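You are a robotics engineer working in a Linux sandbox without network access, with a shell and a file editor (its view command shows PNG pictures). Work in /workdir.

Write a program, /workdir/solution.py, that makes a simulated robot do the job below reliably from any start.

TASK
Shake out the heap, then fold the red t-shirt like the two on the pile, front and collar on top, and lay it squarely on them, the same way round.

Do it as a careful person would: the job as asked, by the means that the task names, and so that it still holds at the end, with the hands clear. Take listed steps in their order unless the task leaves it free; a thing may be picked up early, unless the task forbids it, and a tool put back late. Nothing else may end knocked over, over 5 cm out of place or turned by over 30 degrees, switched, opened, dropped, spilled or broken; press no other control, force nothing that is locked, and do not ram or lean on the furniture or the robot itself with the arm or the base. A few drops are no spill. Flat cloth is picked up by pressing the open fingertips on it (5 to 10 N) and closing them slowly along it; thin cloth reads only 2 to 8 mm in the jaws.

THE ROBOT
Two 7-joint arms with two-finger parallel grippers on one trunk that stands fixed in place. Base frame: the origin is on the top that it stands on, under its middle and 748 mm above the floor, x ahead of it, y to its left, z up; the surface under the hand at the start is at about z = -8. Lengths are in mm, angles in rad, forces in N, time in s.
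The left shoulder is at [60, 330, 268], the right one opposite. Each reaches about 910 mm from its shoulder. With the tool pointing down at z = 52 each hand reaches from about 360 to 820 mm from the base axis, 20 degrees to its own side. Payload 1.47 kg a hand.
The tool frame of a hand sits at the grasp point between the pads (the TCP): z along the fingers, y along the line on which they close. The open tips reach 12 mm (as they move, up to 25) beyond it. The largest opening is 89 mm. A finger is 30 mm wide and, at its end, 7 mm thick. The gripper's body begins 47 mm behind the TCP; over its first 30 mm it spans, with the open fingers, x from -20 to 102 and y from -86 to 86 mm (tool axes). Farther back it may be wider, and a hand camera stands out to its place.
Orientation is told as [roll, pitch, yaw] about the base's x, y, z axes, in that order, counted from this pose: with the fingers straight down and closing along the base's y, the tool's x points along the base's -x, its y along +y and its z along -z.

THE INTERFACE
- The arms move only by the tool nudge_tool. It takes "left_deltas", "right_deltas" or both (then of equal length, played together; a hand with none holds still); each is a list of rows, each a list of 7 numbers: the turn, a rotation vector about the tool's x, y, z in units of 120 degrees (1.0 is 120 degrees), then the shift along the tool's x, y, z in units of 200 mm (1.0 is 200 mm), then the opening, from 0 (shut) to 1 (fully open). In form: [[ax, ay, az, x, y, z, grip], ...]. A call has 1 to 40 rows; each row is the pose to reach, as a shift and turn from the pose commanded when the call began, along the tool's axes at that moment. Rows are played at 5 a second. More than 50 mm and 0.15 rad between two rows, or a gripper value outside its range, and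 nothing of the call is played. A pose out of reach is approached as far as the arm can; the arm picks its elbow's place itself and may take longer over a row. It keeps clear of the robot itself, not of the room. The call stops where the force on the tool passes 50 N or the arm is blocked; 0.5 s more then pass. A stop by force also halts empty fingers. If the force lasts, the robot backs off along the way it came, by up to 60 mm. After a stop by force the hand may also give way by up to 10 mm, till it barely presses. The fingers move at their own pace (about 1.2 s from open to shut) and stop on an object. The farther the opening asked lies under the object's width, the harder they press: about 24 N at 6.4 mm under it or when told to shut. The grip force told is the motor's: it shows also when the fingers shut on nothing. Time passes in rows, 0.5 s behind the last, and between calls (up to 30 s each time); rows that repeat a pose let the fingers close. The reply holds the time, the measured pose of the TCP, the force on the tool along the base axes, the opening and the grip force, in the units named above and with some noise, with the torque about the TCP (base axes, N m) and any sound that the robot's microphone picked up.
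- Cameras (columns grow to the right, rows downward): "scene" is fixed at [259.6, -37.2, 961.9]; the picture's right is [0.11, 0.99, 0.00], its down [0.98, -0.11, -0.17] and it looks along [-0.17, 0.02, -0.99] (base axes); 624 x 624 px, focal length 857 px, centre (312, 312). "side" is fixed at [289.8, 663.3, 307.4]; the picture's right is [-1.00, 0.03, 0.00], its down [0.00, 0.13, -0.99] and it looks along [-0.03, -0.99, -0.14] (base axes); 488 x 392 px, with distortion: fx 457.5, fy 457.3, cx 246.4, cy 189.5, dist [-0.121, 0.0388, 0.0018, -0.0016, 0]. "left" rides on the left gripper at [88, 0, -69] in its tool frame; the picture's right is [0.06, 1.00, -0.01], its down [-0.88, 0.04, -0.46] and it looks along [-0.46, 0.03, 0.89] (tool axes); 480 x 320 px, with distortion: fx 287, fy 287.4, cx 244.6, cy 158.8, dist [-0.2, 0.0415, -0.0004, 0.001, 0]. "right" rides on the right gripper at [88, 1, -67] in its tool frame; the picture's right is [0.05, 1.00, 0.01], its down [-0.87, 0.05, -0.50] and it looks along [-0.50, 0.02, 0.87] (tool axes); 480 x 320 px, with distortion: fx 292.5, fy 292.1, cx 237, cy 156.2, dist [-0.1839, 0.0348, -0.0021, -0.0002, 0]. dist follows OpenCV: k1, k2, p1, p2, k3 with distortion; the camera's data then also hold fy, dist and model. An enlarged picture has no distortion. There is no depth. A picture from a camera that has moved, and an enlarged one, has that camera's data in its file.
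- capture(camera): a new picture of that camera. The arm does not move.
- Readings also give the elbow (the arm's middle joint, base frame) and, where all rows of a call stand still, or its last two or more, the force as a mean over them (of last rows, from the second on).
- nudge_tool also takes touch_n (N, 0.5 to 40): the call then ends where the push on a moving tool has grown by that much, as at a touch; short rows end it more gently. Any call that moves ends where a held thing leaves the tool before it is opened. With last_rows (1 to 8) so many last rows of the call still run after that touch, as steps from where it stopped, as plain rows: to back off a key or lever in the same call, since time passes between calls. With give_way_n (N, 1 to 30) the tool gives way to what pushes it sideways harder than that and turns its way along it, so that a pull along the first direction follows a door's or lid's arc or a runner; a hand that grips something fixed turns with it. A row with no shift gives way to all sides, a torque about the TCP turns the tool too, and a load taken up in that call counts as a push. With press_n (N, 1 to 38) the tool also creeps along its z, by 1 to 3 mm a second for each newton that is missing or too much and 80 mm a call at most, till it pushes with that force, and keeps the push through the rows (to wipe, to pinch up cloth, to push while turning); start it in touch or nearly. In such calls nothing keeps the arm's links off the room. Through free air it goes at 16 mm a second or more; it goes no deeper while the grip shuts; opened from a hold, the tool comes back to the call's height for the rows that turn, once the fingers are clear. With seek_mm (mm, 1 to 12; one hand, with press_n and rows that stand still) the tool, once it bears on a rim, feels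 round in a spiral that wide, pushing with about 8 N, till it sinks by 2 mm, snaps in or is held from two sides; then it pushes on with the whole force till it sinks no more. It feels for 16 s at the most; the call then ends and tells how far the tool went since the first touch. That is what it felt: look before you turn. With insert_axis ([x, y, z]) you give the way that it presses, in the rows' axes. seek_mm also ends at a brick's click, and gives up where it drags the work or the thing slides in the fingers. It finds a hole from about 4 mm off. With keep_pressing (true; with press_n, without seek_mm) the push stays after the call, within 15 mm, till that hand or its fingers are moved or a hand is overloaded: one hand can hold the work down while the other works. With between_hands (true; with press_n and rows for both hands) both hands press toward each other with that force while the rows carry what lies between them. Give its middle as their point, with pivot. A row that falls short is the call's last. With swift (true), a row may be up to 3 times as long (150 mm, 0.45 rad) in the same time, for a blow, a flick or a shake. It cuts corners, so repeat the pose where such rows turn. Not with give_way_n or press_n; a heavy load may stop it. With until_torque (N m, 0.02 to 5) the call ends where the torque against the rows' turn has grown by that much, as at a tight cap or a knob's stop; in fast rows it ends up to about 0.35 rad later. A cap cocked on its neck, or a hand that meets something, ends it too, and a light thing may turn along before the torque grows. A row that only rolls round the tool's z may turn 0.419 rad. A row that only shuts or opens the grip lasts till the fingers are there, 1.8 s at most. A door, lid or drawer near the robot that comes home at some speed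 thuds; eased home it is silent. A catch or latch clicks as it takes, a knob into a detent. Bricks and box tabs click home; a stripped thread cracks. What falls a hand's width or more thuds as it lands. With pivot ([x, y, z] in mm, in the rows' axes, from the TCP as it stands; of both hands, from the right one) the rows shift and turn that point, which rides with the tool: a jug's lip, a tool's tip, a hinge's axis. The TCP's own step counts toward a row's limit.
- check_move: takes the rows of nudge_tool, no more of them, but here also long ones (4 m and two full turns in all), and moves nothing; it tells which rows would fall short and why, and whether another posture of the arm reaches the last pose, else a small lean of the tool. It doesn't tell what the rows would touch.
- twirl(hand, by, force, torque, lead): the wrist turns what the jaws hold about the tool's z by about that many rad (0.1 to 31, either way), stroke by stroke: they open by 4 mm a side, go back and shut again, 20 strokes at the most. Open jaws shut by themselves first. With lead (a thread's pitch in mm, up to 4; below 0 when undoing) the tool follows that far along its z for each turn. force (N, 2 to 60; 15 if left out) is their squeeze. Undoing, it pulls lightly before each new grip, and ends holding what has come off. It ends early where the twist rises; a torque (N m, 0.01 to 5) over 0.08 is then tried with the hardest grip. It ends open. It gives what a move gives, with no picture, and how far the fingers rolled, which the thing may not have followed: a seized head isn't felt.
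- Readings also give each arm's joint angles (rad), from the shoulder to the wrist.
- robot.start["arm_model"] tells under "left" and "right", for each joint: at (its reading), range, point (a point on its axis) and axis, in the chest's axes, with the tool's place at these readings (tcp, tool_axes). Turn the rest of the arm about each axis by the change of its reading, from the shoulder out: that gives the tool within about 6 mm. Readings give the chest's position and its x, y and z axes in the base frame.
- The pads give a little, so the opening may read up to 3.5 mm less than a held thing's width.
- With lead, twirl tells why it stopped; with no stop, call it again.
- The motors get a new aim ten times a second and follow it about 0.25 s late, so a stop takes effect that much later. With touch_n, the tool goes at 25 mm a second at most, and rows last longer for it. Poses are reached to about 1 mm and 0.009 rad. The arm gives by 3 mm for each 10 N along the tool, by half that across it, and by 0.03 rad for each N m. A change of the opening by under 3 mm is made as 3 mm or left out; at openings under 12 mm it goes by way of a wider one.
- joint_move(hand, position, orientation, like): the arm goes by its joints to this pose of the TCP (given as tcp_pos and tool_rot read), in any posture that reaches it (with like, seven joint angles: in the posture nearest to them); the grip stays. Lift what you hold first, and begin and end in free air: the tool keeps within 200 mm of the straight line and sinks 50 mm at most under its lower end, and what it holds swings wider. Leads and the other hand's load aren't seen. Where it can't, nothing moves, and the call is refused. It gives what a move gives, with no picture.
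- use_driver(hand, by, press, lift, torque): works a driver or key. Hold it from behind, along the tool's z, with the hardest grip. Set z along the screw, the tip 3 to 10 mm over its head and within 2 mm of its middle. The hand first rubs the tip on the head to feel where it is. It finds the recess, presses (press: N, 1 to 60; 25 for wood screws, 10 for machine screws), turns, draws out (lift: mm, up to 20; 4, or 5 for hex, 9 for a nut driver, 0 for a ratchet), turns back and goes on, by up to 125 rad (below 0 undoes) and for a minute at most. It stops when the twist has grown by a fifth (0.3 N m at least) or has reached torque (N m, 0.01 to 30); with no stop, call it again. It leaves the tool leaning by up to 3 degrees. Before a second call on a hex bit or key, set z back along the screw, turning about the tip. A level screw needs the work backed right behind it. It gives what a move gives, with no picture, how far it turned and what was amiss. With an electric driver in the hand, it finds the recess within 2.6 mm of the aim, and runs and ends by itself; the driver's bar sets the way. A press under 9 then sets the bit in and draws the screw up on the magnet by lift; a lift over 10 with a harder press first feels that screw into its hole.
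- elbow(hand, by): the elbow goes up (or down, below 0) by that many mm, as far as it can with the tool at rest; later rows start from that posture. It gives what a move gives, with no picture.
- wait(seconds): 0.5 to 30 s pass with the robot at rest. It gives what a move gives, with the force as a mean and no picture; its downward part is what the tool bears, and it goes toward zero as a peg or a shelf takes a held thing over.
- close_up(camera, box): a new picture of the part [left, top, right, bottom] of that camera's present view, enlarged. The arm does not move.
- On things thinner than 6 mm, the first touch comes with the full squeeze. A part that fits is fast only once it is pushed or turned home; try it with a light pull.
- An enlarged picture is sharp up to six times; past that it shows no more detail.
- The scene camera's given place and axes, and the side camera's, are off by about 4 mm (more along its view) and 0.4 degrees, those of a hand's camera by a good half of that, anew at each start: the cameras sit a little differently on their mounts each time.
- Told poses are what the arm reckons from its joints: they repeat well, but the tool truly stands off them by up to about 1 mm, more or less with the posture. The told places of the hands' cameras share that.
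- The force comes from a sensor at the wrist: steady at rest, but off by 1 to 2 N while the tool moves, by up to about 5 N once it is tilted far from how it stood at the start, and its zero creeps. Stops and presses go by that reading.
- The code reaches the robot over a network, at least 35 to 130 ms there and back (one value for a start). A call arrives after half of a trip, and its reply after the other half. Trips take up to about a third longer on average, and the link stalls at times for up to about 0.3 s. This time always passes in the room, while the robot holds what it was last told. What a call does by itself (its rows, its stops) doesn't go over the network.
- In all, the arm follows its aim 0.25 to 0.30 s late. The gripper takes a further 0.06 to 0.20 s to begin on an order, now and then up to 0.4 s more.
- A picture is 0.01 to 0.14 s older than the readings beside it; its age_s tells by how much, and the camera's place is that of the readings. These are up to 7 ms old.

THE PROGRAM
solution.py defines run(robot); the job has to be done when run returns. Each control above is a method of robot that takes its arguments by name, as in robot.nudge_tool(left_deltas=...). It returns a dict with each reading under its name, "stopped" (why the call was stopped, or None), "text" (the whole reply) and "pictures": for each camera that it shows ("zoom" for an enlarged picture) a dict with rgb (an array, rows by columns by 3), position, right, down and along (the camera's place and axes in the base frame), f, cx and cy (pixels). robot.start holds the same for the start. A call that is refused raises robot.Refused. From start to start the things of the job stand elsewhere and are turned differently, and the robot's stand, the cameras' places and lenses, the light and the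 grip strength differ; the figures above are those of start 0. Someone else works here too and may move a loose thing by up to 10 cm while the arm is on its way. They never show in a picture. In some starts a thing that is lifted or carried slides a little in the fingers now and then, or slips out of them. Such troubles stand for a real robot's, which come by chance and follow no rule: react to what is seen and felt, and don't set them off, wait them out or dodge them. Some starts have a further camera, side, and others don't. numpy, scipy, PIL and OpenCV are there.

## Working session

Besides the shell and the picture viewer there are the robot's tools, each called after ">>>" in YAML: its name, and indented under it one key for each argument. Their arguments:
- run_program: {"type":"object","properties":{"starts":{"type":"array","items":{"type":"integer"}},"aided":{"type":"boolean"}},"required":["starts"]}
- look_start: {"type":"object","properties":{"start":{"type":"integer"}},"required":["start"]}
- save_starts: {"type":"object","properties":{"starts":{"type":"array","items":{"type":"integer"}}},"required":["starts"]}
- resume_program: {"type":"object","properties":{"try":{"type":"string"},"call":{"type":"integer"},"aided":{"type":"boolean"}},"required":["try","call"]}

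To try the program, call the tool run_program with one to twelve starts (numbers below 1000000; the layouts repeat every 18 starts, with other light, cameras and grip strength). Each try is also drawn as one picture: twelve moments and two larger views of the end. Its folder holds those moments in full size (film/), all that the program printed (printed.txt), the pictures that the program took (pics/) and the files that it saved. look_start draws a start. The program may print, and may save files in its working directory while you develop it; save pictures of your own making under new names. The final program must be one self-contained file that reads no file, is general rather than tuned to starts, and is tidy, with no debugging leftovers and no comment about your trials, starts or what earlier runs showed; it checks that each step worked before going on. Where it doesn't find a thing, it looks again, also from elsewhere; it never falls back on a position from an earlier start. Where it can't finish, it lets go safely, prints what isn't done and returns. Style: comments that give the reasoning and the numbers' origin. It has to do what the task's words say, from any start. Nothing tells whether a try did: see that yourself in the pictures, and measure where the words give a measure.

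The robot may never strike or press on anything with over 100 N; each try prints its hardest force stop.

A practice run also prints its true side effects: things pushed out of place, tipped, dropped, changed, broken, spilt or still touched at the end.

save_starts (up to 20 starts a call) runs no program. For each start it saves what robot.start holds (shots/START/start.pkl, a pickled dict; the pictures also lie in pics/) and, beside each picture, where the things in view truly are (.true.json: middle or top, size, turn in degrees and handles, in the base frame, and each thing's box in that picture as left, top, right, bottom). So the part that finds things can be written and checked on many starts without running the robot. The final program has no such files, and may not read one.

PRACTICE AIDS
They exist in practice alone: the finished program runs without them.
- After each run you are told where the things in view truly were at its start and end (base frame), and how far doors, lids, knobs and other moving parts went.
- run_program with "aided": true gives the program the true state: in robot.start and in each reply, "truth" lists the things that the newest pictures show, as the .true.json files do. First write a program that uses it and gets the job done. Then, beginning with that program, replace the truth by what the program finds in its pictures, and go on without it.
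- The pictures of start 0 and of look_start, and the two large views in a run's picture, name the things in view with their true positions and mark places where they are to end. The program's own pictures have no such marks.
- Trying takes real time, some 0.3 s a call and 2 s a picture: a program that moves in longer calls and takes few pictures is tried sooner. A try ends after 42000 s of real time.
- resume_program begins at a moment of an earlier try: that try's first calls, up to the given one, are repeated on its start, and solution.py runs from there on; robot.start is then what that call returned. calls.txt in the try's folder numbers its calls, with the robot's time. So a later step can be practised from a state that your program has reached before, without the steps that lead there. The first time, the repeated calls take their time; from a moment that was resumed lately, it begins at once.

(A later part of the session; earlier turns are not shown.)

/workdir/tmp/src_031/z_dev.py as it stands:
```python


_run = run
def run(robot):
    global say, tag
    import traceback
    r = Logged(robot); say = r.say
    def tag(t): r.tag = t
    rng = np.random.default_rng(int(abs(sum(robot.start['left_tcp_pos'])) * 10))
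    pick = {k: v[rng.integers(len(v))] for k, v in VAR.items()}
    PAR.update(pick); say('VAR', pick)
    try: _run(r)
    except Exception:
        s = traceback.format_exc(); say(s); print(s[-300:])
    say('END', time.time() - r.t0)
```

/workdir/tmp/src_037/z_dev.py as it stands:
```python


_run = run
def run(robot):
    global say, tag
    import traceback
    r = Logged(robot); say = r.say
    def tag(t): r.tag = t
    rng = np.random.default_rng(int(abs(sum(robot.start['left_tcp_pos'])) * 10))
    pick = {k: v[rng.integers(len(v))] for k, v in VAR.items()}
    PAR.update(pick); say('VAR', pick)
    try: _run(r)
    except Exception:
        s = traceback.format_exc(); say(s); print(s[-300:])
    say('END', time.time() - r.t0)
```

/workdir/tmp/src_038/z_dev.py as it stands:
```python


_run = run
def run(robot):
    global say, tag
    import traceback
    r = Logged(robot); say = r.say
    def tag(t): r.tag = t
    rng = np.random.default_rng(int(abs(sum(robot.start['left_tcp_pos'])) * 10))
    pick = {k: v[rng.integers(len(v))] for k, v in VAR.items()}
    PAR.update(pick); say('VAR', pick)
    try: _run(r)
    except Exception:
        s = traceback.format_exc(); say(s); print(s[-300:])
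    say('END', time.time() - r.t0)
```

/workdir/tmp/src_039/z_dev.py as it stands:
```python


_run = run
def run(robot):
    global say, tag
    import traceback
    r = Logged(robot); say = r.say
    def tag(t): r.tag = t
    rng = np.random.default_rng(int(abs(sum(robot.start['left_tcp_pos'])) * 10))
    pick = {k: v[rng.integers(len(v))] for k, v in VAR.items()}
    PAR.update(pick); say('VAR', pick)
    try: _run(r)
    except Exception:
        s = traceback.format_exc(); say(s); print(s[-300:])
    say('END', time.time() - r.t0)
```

```bash
cd /workdir; ls; cat build.sh; wc -l src/*.py; cat var.py
```

```text
__pycache__
an1.py
an2.py
an3.py
an4.py
an9.py
build.sh
cal.py
collect.py
data.py
dev1.py
devlog.py
e1.py
e2.py
e3.py
e4.py
e5.py
e6.py
e7.py
ed.py
fake.py
fake2.py
fin.py
fin2.py
fk.py
geo.py
half.py
hv.py
lg.sh
lib0.py
mk.sh
mont.py
ovw.py
p.py
p1.py
p2.py
p3.py
p4.py
p5.py
p6.py
p7.py
parts.py
pics
pv.py
rb.py
rooms.py
runs
scr.py
shots
show.py
sl.py
sl2.py
sl3.py
solution.py
sq.py
sqv.py
src
st.py
start0
t1.py
t10.py
t11.py
t12.py
t13.py
t14.py
t15.py
t16.py
t17.py
t18.py
t19.py
t2.py
t20.py
t21.py
t22.py
t23.py
t24.py
t25.py
t26.py
t27.py
t27b.py
t28.py
t29.py
t3.py
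t30.py
t31.py
t32.py
t33.py
t34.py
t35.py
t36.py
t37.py
t38.py
t39.py
t4.py
t40.py
t41.py
t42.py
t42b.py
t43.py
t44.py
t5.py
t50.py
t51.py
t52.py
t53.py
t54.py
t55.py
t56.py
t6.py
t60.py
t61.py
t62.py
t63.py
t64.py
t65.py
t66.py
t67.py
t68.py
t69.py
t7.py
t70.py
t71.py
t8.py
t9.py
tmp
tr.py
tr2.py
var.py
var2.py
#!/bin/bash
# ./build.sh -> final ; ./build.sh dev [extra.py] -> with log
cd /workdir
(cat src/[a-e]_*.py; echo; echo 'def say(*a): pass'; echo 'tag = say') > parts.py
if [ "$1" = dev ]; then cat src/[a-e]_*.py $2 devlog.py src/z_dev.py > solution.py
else cat src/[a-e]_*.py | grep -v '#D$' > solution.py; fi
python3 -m py_compile solution.py && wc -l solution.py
    89 src/a_head.py
   474 src/b_see.py
   476 src/c_arm.py
   520 src/d_plan.py
   752 src/e_job.py
    15 src/z_dev.py
  2326 total
VAR = {}
PAR.update(tries=3, loops=12)
```

```bash
cd /workdir; cat src/a_head.py; cat src/b_see.py | head -330
```

```text
"""Shake out a heaped red t-shirt, fold it like those on the pile and lay it on them.

The shirt is lifted by two tips and shaken, laid face down by its hem, folded side, side and hem,
and turned over onto the pile. Each step is planned with a model of the arms and the room, and
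checked in the hands' cameras before the next one begins.

Lengths are in mm and angles in rad, in the base frame.
"""
import collections
import contextlib
import copy
import functools
import itertools
import time

import cv2
import numpy as np
from scipy import ndimage
from scipy.spatial.transform import Rotation

PI = np.pi
HANDS = ("left", "right")
SIDE = {"left": 1, "right": -1}
OTHER = {"left": "right", "right": "left"}
SHOULDER = {h: np.array([60.0, 330.0 * SIDE[h], 268.0]) for h in HANDS}
FULL_OPEN = 88.8
PAR = dict(loops=9, redo=0, tries=2)  #D


class Setback(Exception):
    """A step did not work; the shirt has to be looked at anew."""


class Missed(Setback):
    """A grip failed. Once put back, the shirt may lie as it did before."""


class Impossible(Exception):
    """The job cannot go on."""


# ---------------------------------------------------------------- plane geometry

def heading(angle):
    return np.stack([np.cos(angle), np.sin(angle)], -1)


def angle_of(v):
    return np.arctan2(v[..., 1], v[..., 0])


def left_of(v):
    return np.array([-v[1], v[0]])


def norm(v):
    return np.linalg.norm(v, axis=-1)


def unit(v):
    return v / np.maximum(norm(v), 1e-9)[..., None]


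def dot(a, b):
    return (a * b).sum(-1)


def distances(a, b):
    """From each of the points a to each of the points b."""
    pa, pb = a.reshape(-1, a.shape[-1]), b.reshape(-1, b.shape[-1])
    squares = dot(pa, pa)[:, None] + dot(pb, pb) - 2 * pa @ pb.T
    return np.sqrt(np.maximum(squares, 0)).reshape(a.shape[:-1] + b.shape[:-1])


def wrap(angle, period=2 * PI):
    return (angle + period / 2) % period - period / 2


def excess(value, scale):
    """A soft limit: nothing below zero, 1 at `scale`, growing as the square."""
    return (np.maximum(value, 0) / scale) ** 2


def limit(beyond, warning):
    """The cost of going `beyond` a limit: it sets in `warning` before it, is 3 at the limit and
    soars past it."""
    return 3 * excess(beyond + warning, warning) + excess(beyond, warning / 60)


# ---------------------------------------------------------------- pictures

def project(picture, points):
    """Pixel places (of pixel corners, as cx and cy are) of points in the base frame."""
    rays = points - picture["position"]
    depth = np.maximum(rays @ picture["along"], 1e-3)
    x, y = rays @ picture["right"] / depth, rays @ picture["down"] / depth
    if "dist" in picture:
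        k1, k2, p1, p2, k3 = picture["dist"]
        r2 = np.minimum(x * x + y * y, 2.5)      # the lens formula holds only inside the picture
        gain = 1 + r2 * (k1 + r2 * (k2 + r2 * k3))
        x, y = np.clip(x, -9, 9), np.clip(y, -9, 9)
        x, y = (x * gain + 2 * p1 * x * y + p2 * (r2 + 2 * x * x),
                y * gain + 2 * p2 * x * y + p1 * (r2 + 2 * y * y))
    return np.stack([picture["cx"] + picture["f"] * x, picture["cy"] + picture.get("fy", picture["f"]) * y], -1)


class Grid:
    """Cells of a level plane: rows run along `axis`, columns to the left of it."""

    def __init__(self, middle, half, cell=1.0, axis=(1.0, 0.0)):
        self.cell = cell
        self.axes = np.array([axis, left_of(axis)], float)
        half = np.broadcast_to(half, 2).astype(float)
        self.origin = np.asarray(middle, float) - half @ self.axes
        self.shape = tuple(int(n) + 1 for n in 2 * half / cell)

    def place(self, cells):
        return self.origin + (np.asarray(cells) * self.cell) @ self.axes

    def places(self):
        return self.place(np.stack(np.indices(self.shape), -1))

    def read(self, field, places, outside=0.0):
        cells = (places - self.origin) @ self.axes.T / self.cell
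        return ndimage.map_coordinates(field, np.moveaxis(cells, -1, 0), float, order=1, cval=outside)

    def view(self, picture, z):
        """The picture laid on the plane at height z, and which cells it covers."""
        pixels = project(picture, np.dstack([self.places(), np.full(self.shape, z)])).astype(np.float32) - 0.5
        rgb = cv2.remap(picture["rgb"].astype(np.float32), pixels, None, cv2.INTER_LINEAR, borderMode=cv2.BORDER_REPLICATE)
        size = np.array(picture["rgb"].shape[1::-1])
        return rgb, ((pixels > 1) & (pixels < size - 2)).all(-1)


def disc(radius):
    size = 2 * int(round(radius)) + 1
    return cv2.getStructuringElement(cv2.MORPH_ELLIPSE, (size, size))


def grow(mask, radius):
    return cv2.dilate(mask.astype(np.uint8), disc(radius)) > 0


def shrink(mask, radius):
    return cv2.erode(mask.astype(np.uint8), disc(radius)) > 0


def blur(field, sigma):
    return cv2.GaussianBlur(field.astype(np.float32), (0, 0), sigma)


def largest_part(mask, within=True):
    labels = ndimage.label(mask)[0]
    return mask & (labels == np.bincount(labels[mask & within], minlength=1).argmax())


def hues(rgb):
    """Each colour's share of the sum: the same in light and shade. The 6 grey levels keep
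    near-black pixels neutral."""
    return (rgb + 6) / (rgb + 6).sum(-1, keepdims=True)


def redness(rgb):
    """Whatever the colour cast, wood and yellow cloth have their green about halfway between
    red and blue or above, and red cloth far below."""
    return hues(rgb) @ [1, -2, 1]


def yellowness(rgb):
    """Wood may have nearly the yellow cloth's hue, but is darker and paler."""
    return np.minimum(rgb[..., 0], 1.25 * rgb[..., 1]) - 1.25 * rgb[..., 2]


def red_cloth(rgb, seen, cell):
    """The largest patch of red cloth, or None."""
    rgb = blur(rgb, 1.0 / cell)
    hue, red = hues(rgb), redness(rgb) * seen
    # The cloth is 0.2 or more above grey and above the wood, which fills much of any picture.
    least = 0.11 + max(0, np.percentile(np.append(red[seen], 0), 30))
    core = largest_part(shrink(red > max(least, 0.65 * blur(red, 15 / cell).max()), 12 / cell))
    around = grow(core, 70 / cell) & ~grow(core, 30 / cell) & seen
    if core.sum() * cell ** 2 < 1500 or not around.any():
        return None
    cloth, ground = np.median(hue[core], 0), np.median(hue[around], 0)
    mask = ((hue - ground) @ (cloth - ground) > 0.5 * dot(cloth - ground, cloth - ground)) & seen
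    # Leads and plugs are 12 mm thick at most: cut off what is that thin, but keep the corners.
    body = ndimage.binary_propagation(core, mask=grow(shrink(mask, 8 / cell), 8 / cell) | core)
    return ndimage.binary_fill_holes(largest_part(mask & grow(body, 6 / cell)))


class Outline:
    """A patch of cloth as seen from above."""

    def __init__(self, grid, mask):
        self.grid, self.mask = grid, mask
        contour = max(cv2.findContours(mask.astype(np.uint8), cv2.RETR_EXTERNAL, cv2.CHAIN_APPROX_NONE)[0], key=len)
        self.edge = grid.place(contour[:, 0, ::-1])
        self.middle = grid.place(ndimage.center_of_mass(mask))
        self.area = mask.sum() * grid.cell ** 2

    def covers(self, places):
        return self.grid.read(self.mask.view(np.uint8), places) > 0.5

    def reach(self, starts, direction):
        """How far from each start, along the direction, the last of the cloth lies."""
        steps = np.arange(-100.0, 600.0)
        inside = self.covers(np.asarray(starts)[..., None, :] + steps[:, None] * direction)
        return np.where(inside, steps, steps[0]).max(-1) + 0.5


def fit_line(s, values):
    """Value at s = 0, slope and typical miss of a line through the points, outliers ignored."""
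    i, j = np.triu_indices(len(s), max(1, len(s) // 3))
    slope = np.median((values[j] - values[i]) / (s[j] - s[i]))
    level = np.median(values - slope * s)
    return level, slope, np.mean(abs(values - level - slope * s))


class Body:
    """A shirt, open or folded, whose lower end lies flat. `hem` is the middle of that end, `up`
    points to the collar and `across` to the left of that; corners[+1] and [-1] are the end's
    corners. The sides are taken to be straight for `straight` times the width."""

    def __init__(self, outline, hem, up, width, straight=0.5):
        self.outline = outline
        for _ in range(2):
            across = left_of(up)
            along = np.linspace(0.1, straight, 20) * width
            sides = {s: fit_line(along, outline.reach(hem + along[:, None] * up, s * across)) for s in (1, -1)}
            over = np.linspace(-0.43, 0.43, 30) * width
            end = fit_line(over, outline.reach(hem + over[:, None] * across, -up))
            self.corners = {s: hem + s * sides[s][0] * across - (end[0] + s * sides[s][0] * end[1]) * up for s in (1, -1)}
            hem = (self.corners[1] + self.corners[-1]) / 2
            width = sum(level + slope * along.mean() for level, slope, _ in sides.values())
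            up = unit(up + (sides[1][1] - sides[-1][1]) / 2 * across)
        self.hem, self.up, self.across, self.width = hem, up, left_of(up), width
        self.roughness = end[2] + sides[1][2] + sides[-1][2] + 20 * (abs(end[1]) + abs(sides[1][1] + sides[-1][1]))
        self.length = self.top(np.linspace(-0.25, 0.25, 41) * width).max()

    def at(self, along, over=0.0):
        return self.hem + np.multiply.outer(along, self.up) + np.multiply.outer(over, self.across)

    def top(self, over):
        return self.outline.reach(self.at(0.0, over), self.up)

    def size(self):
        """Its width and length over all."""
        return np.ptp(self.outline.edge @ np.array([self.across, self.up]).T, axis=0)

    def moved(self, by, turn=0.0):
        """The same, shifted and turned about its middle."""
        grid, middle, axes = copy.copy(self.outline.grid), self.outline.middle, heading(turn + np.array([0, PI / 2]))
        grid.origin, hem = (np.array([grid.origin, self.hem]) - middle) @ axes + middle + by
        grid.axes = grid.axes @ axes
        return Body(Outline(grid, self.outline.mask), hem, self.up @ axes, self.width)


def find_body(outline, least_width, most_width):
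    """Find the hem as the end of the outline that best fills a rectangle, or give None."""
    places = outline.grid.place(np.argwhere(outline.mask[::4, ::4]) * 4)
    share = (4 * outline.grid.cell) ** 2
    found = []
    for angle in np.radians(np.arange(0, 360, 2)):
        up = heading(angle)
        along, over = places @ up, places @ left_of(up)
        depth = 0.6 * least_width       # well short of the sleeves
        end = along < along.min() + depth
        width = np.ptp(over[end]) + 4
        if least_width < width < most_width:
            hem = along.min() * up + (over[end].min() + over[end].max()) / 2 * left_of(up)
            found.append((end.sum() * share / (width * depth), hem, up, width))
    if not found:
        return None
    fill, *guess = max(found, key=lambda item: item[0])
    if fill < 0.8:
        return None
    body = Body(outline, *guess)
    return body if body.roughness < 16 and body.width > least_width else None


def folded_body(outline, up, straight=0.8):
    """The Body of a shirt whose collar points roughly along `up` and whose sides are straight
    for that share of its length."""
    width = sum(outline.reach(outline.middle - 20 * up, s * left_of(up)) for s in (1, -1))
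    back, ahead = (outline.reach(outline.middle, s * up) for s in (-1, 1))
    return Body(outline, outline.middle - back * up, up, width, straight * (back + ahead) / width)


def lies_flat(body):
    """An open t-shirt is 4/3 as long as wide. Its shoulders are level with each other and slope
    up to the collar's two peaks; a tuck spoils one of these."""
    peaks = np.array([body.top(s * np.linspace(0.06, 0.24, 19) * body.width).max() for s in (1, -1)])
    slopes = np.array([body.top(s * np.array([0.3, 0.4]) * body.width) for s in (1, -1)])
    return bool(body.roughness < 10 and peaks.min() > 1.28 * body.width and np.ptp(peaks) < 14
                and abs(slopes[0] - slopes[1]).max() < 25 and 12 < peaks.mean() - slopes[:, 1].mean() < 60
                and abs(collar_middle(body)) < 28)


def collar_middle(body):
    """How far to the left of the body's axis the collar's two peaks are centred. They stand
    80 to 100 mm apart."""
    overs = np.arange(-110.0, 111.0)
    top = np.maximum(body.top(overs), body.length - 45)
    peaked = ndimage.gaussian_filter1d(top, 3) - ndimage.gaussian_filter1d(top, 14, mode="nearest")
    middles, halves = np.arange(-45.0, 46.0), np.arange(34.0, 64.0)
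    return middles[sum(np.interp(middles[:, None] + s * halves, overs, peaked) for s in (1, -1)).max(1).argmax()]


def protrusion(body):
    """The place along a folded shirt, and the side, at which something sticks out the most; and
    how far from the axis its tip and the side's own line are there."""
    along, found = np.arange(10.0, body.length - 10, 2), []
    for side in (1, -1):
        tips = body.outline.reach(body.at(along), side * body.across)
        level, slope, _ = fit_line(along, tips)
        k = (tips - slope * along).argmax()
        found.append((along[k], side, tips[k], level + slope * along[k]))
    return max(found, key=lambda item: item[2] - item[3])


def overhang(body):
    """How far anything sticks out beyond a folded shirt's sides and lower end."""
    _, _, tip, edge = protrusion(body)
    return max(tip - edge, ((body.hem - body.outline.edge) @ body.up).max())


Neckline = collections.namedtuple("Neckline", "plainness aside")
NECKLINE_SHOWS = 0.44       # grain and creases score up to 0.4, a neckline 0.5 or more


def neckline(picture, z, body):
    """How plainly the front's deep Neckline shows, from 0 to 1, and how far off the body's axis.
    It is a thin dark line, half an oval between the collar's peaks; the back has none."""
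    grid = Grid(body.at(body.length), 130, axis=body.up)
    cloth = shrink(body.outline.covers(grid.places()), 3)
    light = np.log(grid.view(picture, z)[0].sum(-1) + 20) * cloth
    wide, narrow = (blur(light, sigma) / (blur(cloth, sigma) + 1e-6) * cloth for sigma in (3, 1.3))
    # A deep crease darkens only a part of the arc, so darkness counts only up to thrice the grain.
    darkness = np.tanh((wide - narrow) / (3 * np.median(np.append(abs(wide - narrow)[cloth], 1))))
    arc = heading(np.linspace(PI - 1.1, PI + 1.1, 48))
    shapes = np.array(list(itertools.product(range(-31, 16, 2), range(-45, 46, 3), (44, 52, 60), (46, 54, 62))))
    scores = grid.read(darkness, grid.place(130 + shapes[:, None, :2] + shapes[:, None, 2:] * arc)).mean(1)
    return Neckline(scores.max(), shapes[scores.argmax(), 1])


def yellow_lead(grid, rgb, seen):
    """By how much a shirt-sized patch at each cell is yellower than a ring round it."""
    yellow = blur(np.maximum(yellowness(rgb), 0) * seen, 10 / grid.cell)
    every = int(20 / grid.cell)
    around = ndimage.percentile_filter(yellow[::every, ::every], 85, footprint=disc(11) > np.pad(disc(8), 3))
    return blur(cv2.erode(yellow, disc(40 / grid.cell)), 30 / grid.cell) - cv2.resize(around, yellow.shape[::-1])


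def framing(grid, rgb, seen):
    """How plainly edges frame a yellowish square of 190 +- 40 mm at each cell, from 0 to 1. This
    finds the pile even on wood of its own colour, whose grain has edges only one way."""
    sides, colour = [], blur(np.log(rgb + 8), 0.7)
    for axis in (0, 1):
        steps = np.tanh(norm(np.gradient(colour, axis=axis)) / 0.15) * seen
        lines = ndimage.uniform_filter1d(steps, int(130 / grid.cell), 1 - axis)
        edges, within = (ndimage.maximum_filter1d(lines, int(span / grid.cell), axis) for span in (44, 110))
        sides += [np.roll(edges, s * int(96 / grid.cell), axis) - within for s in (1, -1)]
    yellow = blur(yellowness(rgb) * seen, 20 / grid.cell)
    return np.sort(sides, 0)[:2].mean(0) * (yellow > 0.6 * yellow.max())


def find_pile(picture, z, near):
    """The folded yellow shirt about that place as a Body, or None."""
    for _ in range(2):      # the second round starts from the true middle
        grid = Grid(near, 230, 2.0)
        marks = np.array([cv2.GC_FGD, cv2.GC_PR_FGD, cv2.GC_PR_BGD, cv2.GC_BGD], np.uint8)[
            np.digitize(norm(grid.places() - near), [45, 85, 195])]
        cv2.grabCut(grid.view(picture, z)[0].astype(np.uint8), marks, None, None, None, 4, cv2.GC_INIT_WITH_MASK)
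        mask = ndimage.binary_fill_holes(marks % 2 == 1)
        outline = Outline(grid, mask & grow(largest_part(shrink(mask, 10)), 16))
        near = outline.middle
    _, size, angle = cv2.minAreaRect(outline.edge.astype(np.float32))
    if min(size) < 130 or max(size) > 300 or outline.area < 0.83 * size[0] * size[1]:
        return None
    bodies = [folded_body(outline, heading(np.radians(angle) + k * PI / 2)) for k in range(4)]
    pile = max(bodies, key=lambda body: neckline(picture, z, body).plainness - 0.02 * body.roughness)
    return pile if pile.roughness < 11 and neckline(picture, z, pile).plainness > NECKLINE_SHOWS else None


def matching_height(first, second, middle, heights):
    """The height at which two pictures of the cloth round `middle` agree best."""
    grid, scores = Grid(middle, 65), []
    for z in heights:
        a, b = (blur(grey, 1) - blur(grey, 8) for grey in (grid.view(p, z)[0].sum(-1) for p in (first, second)))
        scores.append(np.corrcoef(a.ravel(), b.ravel())[0, 1])
    return heights[np.argmax(scores)]


def drift(pictures, z, outline, middle, half, tint):
    """How far the part of an outline round `middle` has been moved, as the hands' cameras see it
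    from close by. It is zero unless another place shows its edge plainly, and far better."""
    cell, span = 3.0, 37        # things get moved by 100 mm at most
    fields = 0.0
    for picture in pictures:
        rgb, seen = Grid(middle, half + span * cell, cell).view(picture, z)
        seen &= ~grow(rgb.max(-1) < 0.5 * np.percentile(rgb.max(-1), 80), 2)      # the black fingers
        if tint is not redness:
            seen &= ~grow(redness(rgb) > 0.18, 2)                                 # the shirt in them
        fields = fields + np.array([tint(rgb) * seen, seen], np.float32)
    cloth = outline.covers(Grid(middle, half, cell).places())
    contrast, shown = 0.0, True
    for sign, band in ((1, shrink(cloth, 2) & ~shrink(cloth, 8)), (-1, grow(cloth, 8) & ~grow(cloth, 2))):
        total, count = (cv2.matchTemplate(field, band.astype(np.float32), cv2.TM_CCORR) for field in fields)
        contrast, shown = contrast + sign * total / (count + 1), shown & (count > 0.3 * band.sum())
    best = np.unravel_index((contrast * shown).argmax(), shown.shape)
    plain = 0.1 if tint is redness else 15
    PAR['c'] = contrast[span, span], contrast[best], shown[span, span]  #D
    moved = shown[span, span] and contrast[best] > max(2 * contrast[span, span], plain)
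    return (np.array(best) - span) * cell * moved


# ---------------------------------------------------------------- the bench

def bare_wood(grid, rgb, seen):
```

```bash
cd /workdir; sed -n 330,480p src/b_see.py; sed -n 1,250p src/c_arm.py
```

```text
def bare_wood(grid, rgb, seen):
    """Which cells are bare bench. Its grain runs roughly along the grid's rows."""
    colour = np.log(blur(rgb, 0.7) + 8)
    ahead = seen & (norm((grid.places() - (330, 0)) / (180, 400)) < 1)
    tint = blur(colour, 1.5) - np.median(colour[ahead], 0)
    shade = np.maximum(-tint.mean(-1), 0)       # dark corners of a picture are also greyer
    wooden = seen & (np.ptp(tint, axis=-1) < 0.27 + 0.2 * shade) & (shade < 0.8) & (tint.mean(-1) < 0.35)
    # The floor may have the wood's colour, but there is a step at the bench's end.
    wooden &= norm(ndimage.gaussian_filter1d(colour, 1.0, axis=1, order=1)) < 0.12
    # Leads are too thin to show their colour, but they interrupt the grain.
    odd = norm(colour - ndimage.median_filter(colour, (1, 13, 1)))
    noise = np.median(odd[ahead])
    thin = ndimage.binary_propagation(odd > 0.1 + 3 * noise, np.ones((3, 3)), odd > 0.04 + 2.5 * noise)
    labels, _ = ndimage.label(thin | ~wooden, np.ones((3, 3)))
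    return largest_part(shrink((labels == 0) | (np.bincount(labels.ravel())[labels] < 10), 1), ahead)


def far_edge(grid, views):
    """The bench's far edge as (normal, distance), from pairs of colours and bare cells: the
    first straight line across at which the wood ends or its colour steps."""
    def lines(ahead):
        strip = Grid(580 * ahead, (280, 260), 4.0, ahead).places()
        colours = [[grid.read(np.log(rgb[..., k] + 8), strip) for k in range(3)] for rgb, _ in views]
        return strip[:, 0] @ ahead, np.array(colours), np.array([[grid.read(1.0 * bare, strip)] for _, bare in views])

    ahead = max(heading(np.radians(np.arange(-20, 20.1, 0.5))),
                key=lambda way: (np.diff(lines(way)[1].mean(-1)[..., 48:118]) ** 2).sum())
    depths, colours, bare = lines(ahead)
    colour = ((colours * bare).sum(-1) / (bare.sum(-1) + 1e-6)).mean(0).T
    share = bare.mean(-1).min((0, 1))
    for row in np.flatnonzero(depths > 480):
        usual = np.median(colour[row - 25:row - 3], 0)
        grain, change = abs((colour[row - 40:row - 3] - usual).mean(1)).max(), colour[row] - usual
        if share[row] < 0.5 * share[row - 5] or np.ptp(change) > 0.1 or abs(change.mean()) > 0.08 + grain:
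            break
    return ahead, depths[row]


def floor_shows(pictures, ahead, depth):
    """Whether two pictures agree on the floor's pattern, 748 mm down, beyond the bench's edge."""
    grid, shown, patterns = Grid((1000, 0), (400, 700), 5.0), True, []
    for picture in pictures:
        (rgb, seen), eye = grid.view(picture, -748), picture["position"]
        shown &= seen & ((eye[:2] + (grid.places() - eye[:2]) * eye[2] / (eye[2] + 748)) @ ahead > depth + 10)
        grey = blur(rgb.sum(-1), 1.5)
        patterns.append(np.sign(grey - ndimage.gaussian_filter1d(grey, 6)))
    agreement = (patterns[0] * patterns[1])[shrink(shown, 5)]
    return len(agreement) > 4000 and agreement.mean() > 0.18        # chance gives up to 0.1


def off_feet(places):
    """The distance from the mast's round foot and the arms' square base plates."""
    return np.minimum(norm(places) - 60, abs(abs(places) - (60, 330)).max(-1) - 72)


class Room:
    """What the arms and the shirt have to keep clear of. Unless the floor shows there, a wall is
    taken to stand at the bench's far edge; there may also be one right behind the robot's feet."""

    def __init__(self):
        self.grid = Grid((390, 0), (520, 900), 4.0)
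        self.level = 0.0                                # the robot stands on the bench
        self.ahead, self.depth = heading(0.0), 560.0    # no farther than the hands are at first
        self.walled = True
        self.free = self.margins = np.zeros(self.grid.shape)
        self.loose = np.full(self.grid.shape, 99.0)     # each cell's distance from things that lie about
        self.standing = []                              # (height, each cell's distance from things that high)
        self.pile, self.pile_top = None, 0.0

    def on_bench(self, places):
        return places @ self.ahead < self.depth

    def survey(self, pictures):
        grid, places = self.grid, self.grid.places()
        shown = [grid.view(picture, self.level) for picture in pictures]
        views = [(rgb, bare_wood(grid, rgb, seen)) for rgb, seen in shown]
        self.ahead, self.depth = far_edge(grid, views[:2])
        self.walled = not floor_shows(pictures[:2], self.ahead, self.depth)
        bare = self.free = np.any([bare for _, bare in views], 0)
        for rgb, seen in shown:
            shirt = red_cloth(rgb, seen & self.on_bench(places) & ndimage.binary_fill_holes(grow(bare, 20)), grid.cell)
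            if shirt is not None:
                self.free = self.free | grow(shirt, 24 / grid.cell)     # with its shadow

    def set_pile(self, pile, top):
        """The pile is kept apart from the map of the bench, since it may be moved."""
        places, cell = self.grid.places(), self.grid.cell
        self.pile, self.pile_top = pile, top
        self.free = self.free | (self.off_pile(places) < 40)      # with its shadow and what it hides
        # Round the robot the pictures show its own arms, and beyond the pile the floor. Elsewhere,
        # for want of depth, a thing is taken to be about three times as high as it is wide.
        things = (~self.free & self.on_bench(places) & (abs(places) > (300, 420)).any(-1)
                  & (norm(places - pile.outline.middle) > 330))
        self.standing = []
        for width, height in ((44, 130), (90, 280)):
            that_wide = things & grow(shrink(things, width / 2 / cell), width / cell)
            self.standing.append((height, cell * ndimage.distance_transform_edt(~that_wide)))
        loose = (~self.free & self.on_bench(places + 20 * self.ahead) & (off_feet(places) > 16)
                 & (self.off_pile(places) > 100))
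        self.loose = cell * ndimage.distance_transform_edt(~loose)
        # A gap narrower than 130 mm, such as that inside a lead's loop, is of no use.
        free = self.free & grow(shrink(self.free, 65 / cell), 85 / cell) & (off_feet(places) > 0) & self.on_bench(places)
        margins = cell * (ndimage.distance_transform_edt(free) - ndimage.distance_transform_edt(~free))
        self.margins = np.minimum(margins, self.standing[0][1] - 45)      # a hand is wider than its tips

    def with_pile(self, pile):
        room = copy.copy(self)
        room.pile = pile
        return room

    def off_back(self, points):
        """The distance from the nearest place where a wall can stand behind the robot."""
        return points[..., :2] @ self.ahead + 150

    def off_things(self, places):
        return self.grid.read(self.loose, places, 99)

    def off_pile(self, places):
        pile = self.pile
        if pile is None:
            return np.full(np.shape(places)[:-1], np.inf)
        off = places - pile.at(pile.length / 2)
        beyond = abs(np.stack([off @ pile.up, off @ pile.across], -1)) - (pile.length / 2 + 5, pile.width / 2 + 8)
        return norm(np.maximum(beyond, 0)) + np.minimum(beyond.max(-1), 0)

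    def margin(self, places):
        """How far each place lies inside the free part of the bench."""
        return np.minimum(self.grid.read(self.margins, places, -99), self.off_pile(places))

    def cost(self, balls, spare=0.0):
        bottoms = balls[..., 2] - BALL_RADII
        cost = (self.walled * limit((balls[..., :2] @ self.ahead + BALL_RADII).max(-1) + spare + 5 - self.depth, 30)
                + limit((BALL_RADII - self.off_back(balls)).max(-1), 30))
        for height, apart in self.standing:
            gaps = np.maximum(self.grid.read(apart, balls[..., :2], 99) - BALL_RADII, bottoms - height)
            cost += limit(spare + 12 - gaps.min(-1), 30)
        # Fingers that work on the bench should not land on a thing, nor catch the pile's edge.
        tcp, camera = balls[..., 0, :], balls[..., 3, :]
        low = tcp[..., 2] < self.level + 38
        cost += low * np.minimum(excess(36 - self.off_things(tcp[..., :2]), 1.5), 150)
        cost += low * limit(15 - self.off_pile(tcp[..., :2]), 20)
        under_camera = np.where(self.off_pile(camera[..., :2]) < 20, self.pile_top + 12, self.level)
        return cost + limit(under_camera - bottoms[..., 3], 15)


# ---------------------------------------------------------------- the arms' geometry
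# A pose is [x, y, z, yaw, lean_x, lean_y, opening]: x and y of the middle between the
# fingertips, z of their lowest corner, a yaw that is never wrapped (so that a straight line
# between two poses turns the wrist the allowed way round), and the way the wrist leans.

def tip_reach(opening):
    """How far the tips stand beyond the TCP: they swing on 55 mm links, from 12 mm when open
    to 25 mm when nearly shut."""
    return np.sqrt(55.0 ** 2 - (35.5 - (FULL_OPEN - opening) / 2) ** 2) - 30.0


def tool_axes(pose):
    flat = np.reshape(pose, (-1, 7))
    zero = np.zeros(len(flat))
    turn = (Rotation.from_rotvec(np.stack([-flat[:, 5], flat[:, 4], zero], 1))
            * Rotation.from_rotvec(np.stack([zero, zero, flat[:, 3]], 1)))
    return (turn.as_matrix() * [-1, 1, -1]).reshape(np.shape(pose)[:-1] + (3, 3))


def tcp_offset(pose, axes):
    """From a pose's x, y, z to its TCP. A tip is 7 mm thick, and about 24 mm of the finger's
    30 mm width are left between its bevels."""
    opening = pose[..., 6]
    offset = -tip_reach(opening)[..., None] * axes[..., 2]
    offset[..., 2] += 12 * abs(axes[..., 2, 0]) + (opening / 2 + 7) * abs(axes[..., 2, 1])
    return offset


def shifted(pose, by=(0, 0), up=0.0, opening=None):
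    pose = pose + [by[0], by[1], up, 0, 0, 0, 0]
    if opening is not None:
        pose[6] = opening
    return pose


def turned(poses, about, angle):
    """The poses turned about an upright axis."""
    turn = heading(angle + np.array([0, PI / 2]))
    return np.column_stack([(poses[:, :2] - about) @ turn + about, poses[:, 2], poses[:, 3] + angle,
                            poses[:, 4:6] @ turn, poses[:, 6]])


def resting(hand, bearing):
    """A pose in the middle of all the joints' ranges, at that bearing from the shoulder. The
    fingers point a little inward, so that the camera does not stand out beyond the wrist."""
    way = heading(bearing)
    return np.array([*(SHOULDER[hand][:2] + 245 * way), 390, PI + bearing, *(0.3 * way), FULL_OPEN])


PARKED = {hand: resting(hand, 0.75 * SIDE[hand]) for hand in HANDS}     # out of the other's view

# Links as in robot.start["arm_model"]: shoulder to elbow, elbow to wrist, the wrist's sideways
# step, and from there to the TCP. The elbow is set off, so that the axes of upper arm and
# forearm make these angles with their chords.
UPPER_ARM, FOREARM, WRIST_STEP, HAND_LENGTH = 297.7, 351.2, 76.0, 247.0
UPPER_SKEW, FOREARM_SKEW = 0.177, 0.222

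# Balls that cover fingers, knuckles (2), camera, gripper (2), flange, wrist, forearm (3), elbow
# and upper arm, with 10 mm or so to spare. Only the first nine can meet the robot's trunk.
BALL_RADII = np.array([24, 40, 40, 30, 52, 48, 52, 58, 58, 60, 64, 72, 72.0])
WRIST, OUTER_BALLS, ELBOW = 7, 9, 11
# The controller stops a hand the sooner, the nearer to the shoulder it would meet the other arm.
BERTHS = np.array([0, 0, 0, 0, 0, 4, 8, 8, 16, 16, 16, 26, 26])
PAIR_RADII = np.add.outer(BALL_RADII, BALL_RADII) + np.maximum.outer(BERTHS, BERTHS)
# x, y, z, radius of the space that the controller keeps a hand out of: round both arms' columns
# and shoulders, and round the mast between them, which leans backwards.
MAST_BALLS = np.array([[10, 0, 50, 62], [60, 0, 55, 35]] + [[-0.2 * z, 0, z, 37] for z in range(130, 900, 60)])
TRUNK_BALLS = {hand: np.array([[60, y, z, 97] for y in (330, -330) for z in (20, 80, 140, 200)]
                              + [[*SHOULDER[hand], 97], [*SHOULDER[OTHER[hand]], 121], *MAST_BALLS]) for hand in HANDS}


def trunk_gap(balls, trunk):
    gaps = (distances(balls, trunk[:, :3]) - trunk[:, 3]).min(-1)
    return (gaps - BALL_RADII[:gaps.shape[-1]]).min(-1)


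def arm_balls(hand, elbow, forearm, wrist, tcp, x, y, z):
    return np.stack([tcp, tcp - 65 * z + 32 * y, tcp - 65 * z - 32 * y, tcp + 88 * x - 69 * z,
                     tcp - 125 * z - 8 * x, tcp - 185 * z, tcp - HAND_LENGTH * z, wrist, wrist - 90 * forearm,
                     wrist - 180 * forearm, wrist - 270 * forearm, elbow, (elbow + SHOULDER[hand]) / 2], -2)


def raised_elbow(shoulder, wrist):
    """Where the elbow is at its highest, and its hinge's axis."""
    stretch, line = norm(wrist - shoulder)[..., None], unit(wrist - shoulder)
    hinge = unit(np.cross([0, 0, 1], line))
    along = np.clip((stretch ** 2 + UPPER_ARM ** 2 - FOREARM ** 2) / (2 * stretch), -UPPER_ARM, UPPER_ARM)
    return shoulder + along * line + np.sqrt(UPPER_ARM ** 2 - along ** 2) * np.cross(line, hinge), hinge


def arm_shape(hand, poses):
    """The arm's balls and joint angles with the elbow up, and a cost for nearing its limits."""
    axes = tool_axes(poses)
    x, y, z = axes[..., 0], axes[..., 1], axes[..., 2]
    tcp = poses[..., :3] + tcp_offset(poses, axes)
    flange = tcp - HAND_LENGTH * z
    shoulder = SHOULDER[hand]
    step = unit((flange - shoulder) * [1, 1, 0]) + [0, 0, 1]
    for _ in range(3):      # the wrist's step lies in the plane of forearm and tool
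        step = unit(step - dot(step, z)[..., None] * z)
        wrist = flange - WRIST_STEP * step
        elbow, hinge = raised_elbow(shoulder, wrist)
        chord = unit(wrist - elbow)
        forearm = np.cos(FOREARM_SKEW) * chord + np.sin(FOREARM_SKEW) * np.cross(hinge, chord)
        step = forearm + 0.2 * step
    step, stretch, outward = unit(flange - wrist), norm(wrist - shoulder), np.cross(hinge, [0, 0, 1])
    nominal = poses[..., 3] - angle_of(flange - shoulder) - PI
    roll = nominal + wrap(np.arctan2(dot(y, step), dot(x, step)) - nominal)
    upper, fore = (np.arctan2(dot(v, outward), v[..., 2]) for v in (elbow - shoulder, forearm))
    bend = np.cross(step, z)
    twist = np.arctan2(dot(np.cross(hinge, bend), forearm), dot(hinge, bend))
    mirror = -SIDE[hand]
    joints = np.stack([mirror * angle_of(outward), upper - UPPER_SKEW, 0 * upper, fore - upper + UPPER_SKEW,
                       mirror * twist, np.arctan2(dot(forearm, step), dot(forearm, z)), -mirror * roll], -1)
    balls = arm_balls(hand, elbow, forearm, wrist, tcp, x, y, z)
    cost = (limit(stretch - 636, 40)                        # the arm is straight at 649
            + limit(170 - stretch, 90)                      # and folded up tight at 145
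            + limit(100 - dot(wrist - shoulder, outward), 140)      # the shoulder's singular pose
            + limit(abs(roll) - 2.95, 0.5)                  # the last joint ends at 3.05
            + limit(abs(twist) - 1.9, 0.8)
            + limit(5 - trunk_gap(balls[..., :OUTER_BALLS, :], TRUNK_BALLS[hand]), 35))
    return balls, joints, cost


def arms_gap(a, b):
    """The clearance between each of one arm's shapes and each of the other's."""
    return (distances(a, b) - PAIR_RADII[:, None]).min(1).min(2)


class Choices:
    """The best few of the poses among which one hand may choose at one moment."""

    def __init__(self, hand, poses, cost, room, spare=0.0):
        balls, _, strain = arm_shape(hand, poses)
        cost = cost + strain + room.cost(balls, spare)
        best = np.argsort(cost)[:26]
        self.poses, self.balls, self.cost = poses[best], balls[best], cost[best]
        self.room, self.spare = room, spare

    def beside(self, right):
        """The cost of each pairing of these, the left hand's, with the right hand's. Hands that
        have passed each other leave the elbows no leeway, however they lean."""
        return (self.cost[:, None] + right.cost + limit(self.spare - arms_gap(self.balls, right.balls), 35)
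                + excess(right.poses[:, 1] - self.poses[:, [1]] - 10, 9))


# Leans as (sideways, along the jaw): where the fingertips press on the cloth both have to touch,
# so there the hand may only lean sideways.
PRESSING_LEANS = np.outer(np.linspace(-0.45, 0.45, 7), [1, 0])
FREE_LEANS = np.array([lean for lean in itertools.product(np.linspace(-1.05, 1.05, 15), np.linspace(-1, 1, 9))
                       if np.hypot(*lean) < 1.2])


class Station:
    """A place that the fingertips pass. `jaw` is the direction in which they close, give or
    take half a turn. Where they let go, the hand should lean by `lean`."""

    def __init__(self, xy, z, jaw, opening=0.0, lean=None, pressing=False, tilt=0.0):
        self.pose = np.array([xy[0], xy[1], z, jaw - PI / 2, 0, 0, opening], float)
        leans = PRESSING_LEANS + (0, tilt) if pressing else FREE_LEANS
        self.pressing, self.leans = pressing, leans @ heading(np.array([jaw - PI / 2, jaw]))
        self.cost = ((leans / (0.3 if pressing else 0.8)) ** 2).sum(1)
        if lean is not None:
            self.cost += ((leans[:, 1] - lean @ heading(jaw)) / 0.4) ** 2

    def choices(self, hand, turn, room):
        poses = np.tile(self.pose, (len(self.leans), 1))
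        poses[:, 3] += turn
        poses[:, 4:6] = self.leans
        # Fingertips that press should both have the bench under them.
        brink = self.pressing * min(excess(self.pose[:2] @ room.ahead + 35 - room.depth, 2), 100)
        return Choices(hand, poses, self.cost + brink, room)


class Nudge(Station):
    """Where two fingertips, side by side, bear against an edge that faces `out`. The hand leans
    away from it, so that they get under whatever overhangs."""

    def __init__(self, xy, z, out):
        super().__init__(xy, z, angle_of(left_of(out)), 56)       # they fit between a collar's peaks
        leans = np.array(list(itertools.product(np.linspace(0.8, -0.1, 7), (0, 0.08, -0.08))))
        self.leans, self.cost = leans @ [out, left_of(out)], excess(abs(leans - (0.8, 0)), (0.25, 0.05)).sum(1)


def change_cost(hand, old, new):
    """From each of some Choices to each of the next. Leaning along the jaw only bends held cloth,
    but a change of the sideways lean wrings it. Halfway, the wrist must not meet the shoulder, nor
    push the elbow into a wall."""
    before, after = (dot(choices.poses[:, 4:6], heading(choices.poses[:, 3])) for choices in (old, new))
    change = distances(old.poses[:, 4:6], new.poses[:, 4:6])
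    halfway = (old.balls[:, None, WRIST] + new.balls[:, WRIST]) / 2
    away, elbow = halfway - SHOULDER[hand], raised_elbow(SHOULDER[hand], halfway)[0]
    return (1.5 * change ** 2 + excess(change - 0.8, 0.1) + 7 * abs(before[:, None] - after) + excess(165 - norm(away), 2)
            + excess(100 - norm(away[..., :2]), 2) + excess(BALL_RADII[ELBOW] - new.room.off_back(elbow), 1))


def smoothest(left, right):
    """The cheapest way through two hands' lists of Choices, changes of lean counted in."""
    total, trail, last = 0.0, [], None
    for pair in zip(left, right):
        if last:
            a, b = map(change_cost, HANDS, last, pair)
            first = total[:, None, :] + a[:, :, None]
            second = first.min(0)[:, :, None] + b
            trail.append((first.argmin(0), second.argmin(1)))
            total = second.min(1)
        total, last = total + pair[0].beside(pair[1]), pair
    picks = [np.unravel_index(total.argmin(), total.shape)]
    for from_left, from_right in reversed(trail):
        i, j = picks[0]
        picks.insert(0, (from_left[i, from_right[i, j]], from_right[i, j]))
    plan = {hand: np.array([choices.poses[pick[k]] for choices, pick in zip(track, picks)])
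            for k, (hand, track) in enumerate(zip(HANDS, (left, right)))}
    # The arms may also meet between two Stations.
    between = [arm_shape(hand, np.linspace(poses, np.vstack([poses[1:], poses[-1:]]), 4)[1:3].reshape(-1, 1, 7))[0]
               for hand, poses in plan.items()]
    return total.min() + excess(-min(arms_gap(*pair).min() for pair in zip(*between)), 0.6), plan


AWKWARD, UNSAFE = 120, 450      # costs of a plan that goes up to some limits, and beyond them
EXTRA_STEP = 150                # and of having to handle the shirt once more


def plan_tracks(tracks, room, begun=None):
    """Share two lists of Stations out between the hands. For each way of doing so, and each way
    round that the jaws can face, find the leans that keep the arms in range and clear. Hands that
    have `begun`, at these poses, have only one way left. Yields (cost, {hand: poses}), best first."""
    ways = {}
    for (index, track), hand in itertools.product(enumerate(tracks), HANDS):
        middle = np.mean([s.pose[3] - angle_of(s.pose[:3] - SHOULDER[hand]) - PI for s in track])
        first = wrap(middle, PI) - middle
        turns = [first, first - PI * np.sign(first + middle)]
        if begun:
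            change = begun[hand] - track[0].pose
            turns = [change[3]] if norm(change[:2]) < 1 else []
        ways[index, hand] = [[s.choices(hand, turn, room) for s in track] for turn in turns]
    # What the hands cost singly is a lower bound, so most pairings never need working out.
    queue = [(sum(c.cost[0] for c in left + right), (left, right)) for index in (0, 1)
             for left in ways[index, "left"] for right in ways[1 - index, "right"]]
    while queue:
        cost, way = queue.pop(np.argmin([cost for cost, _ in queue]))
        if isinstance(way, dict):
            yield cost, way
        else:
            queue.append(smoothest(*way))


def single_handed(stations, room):
    """The cost of these Stations to the hand that is better placed for them, that hand, and its
    poses at those that it reaches with ease."""
```

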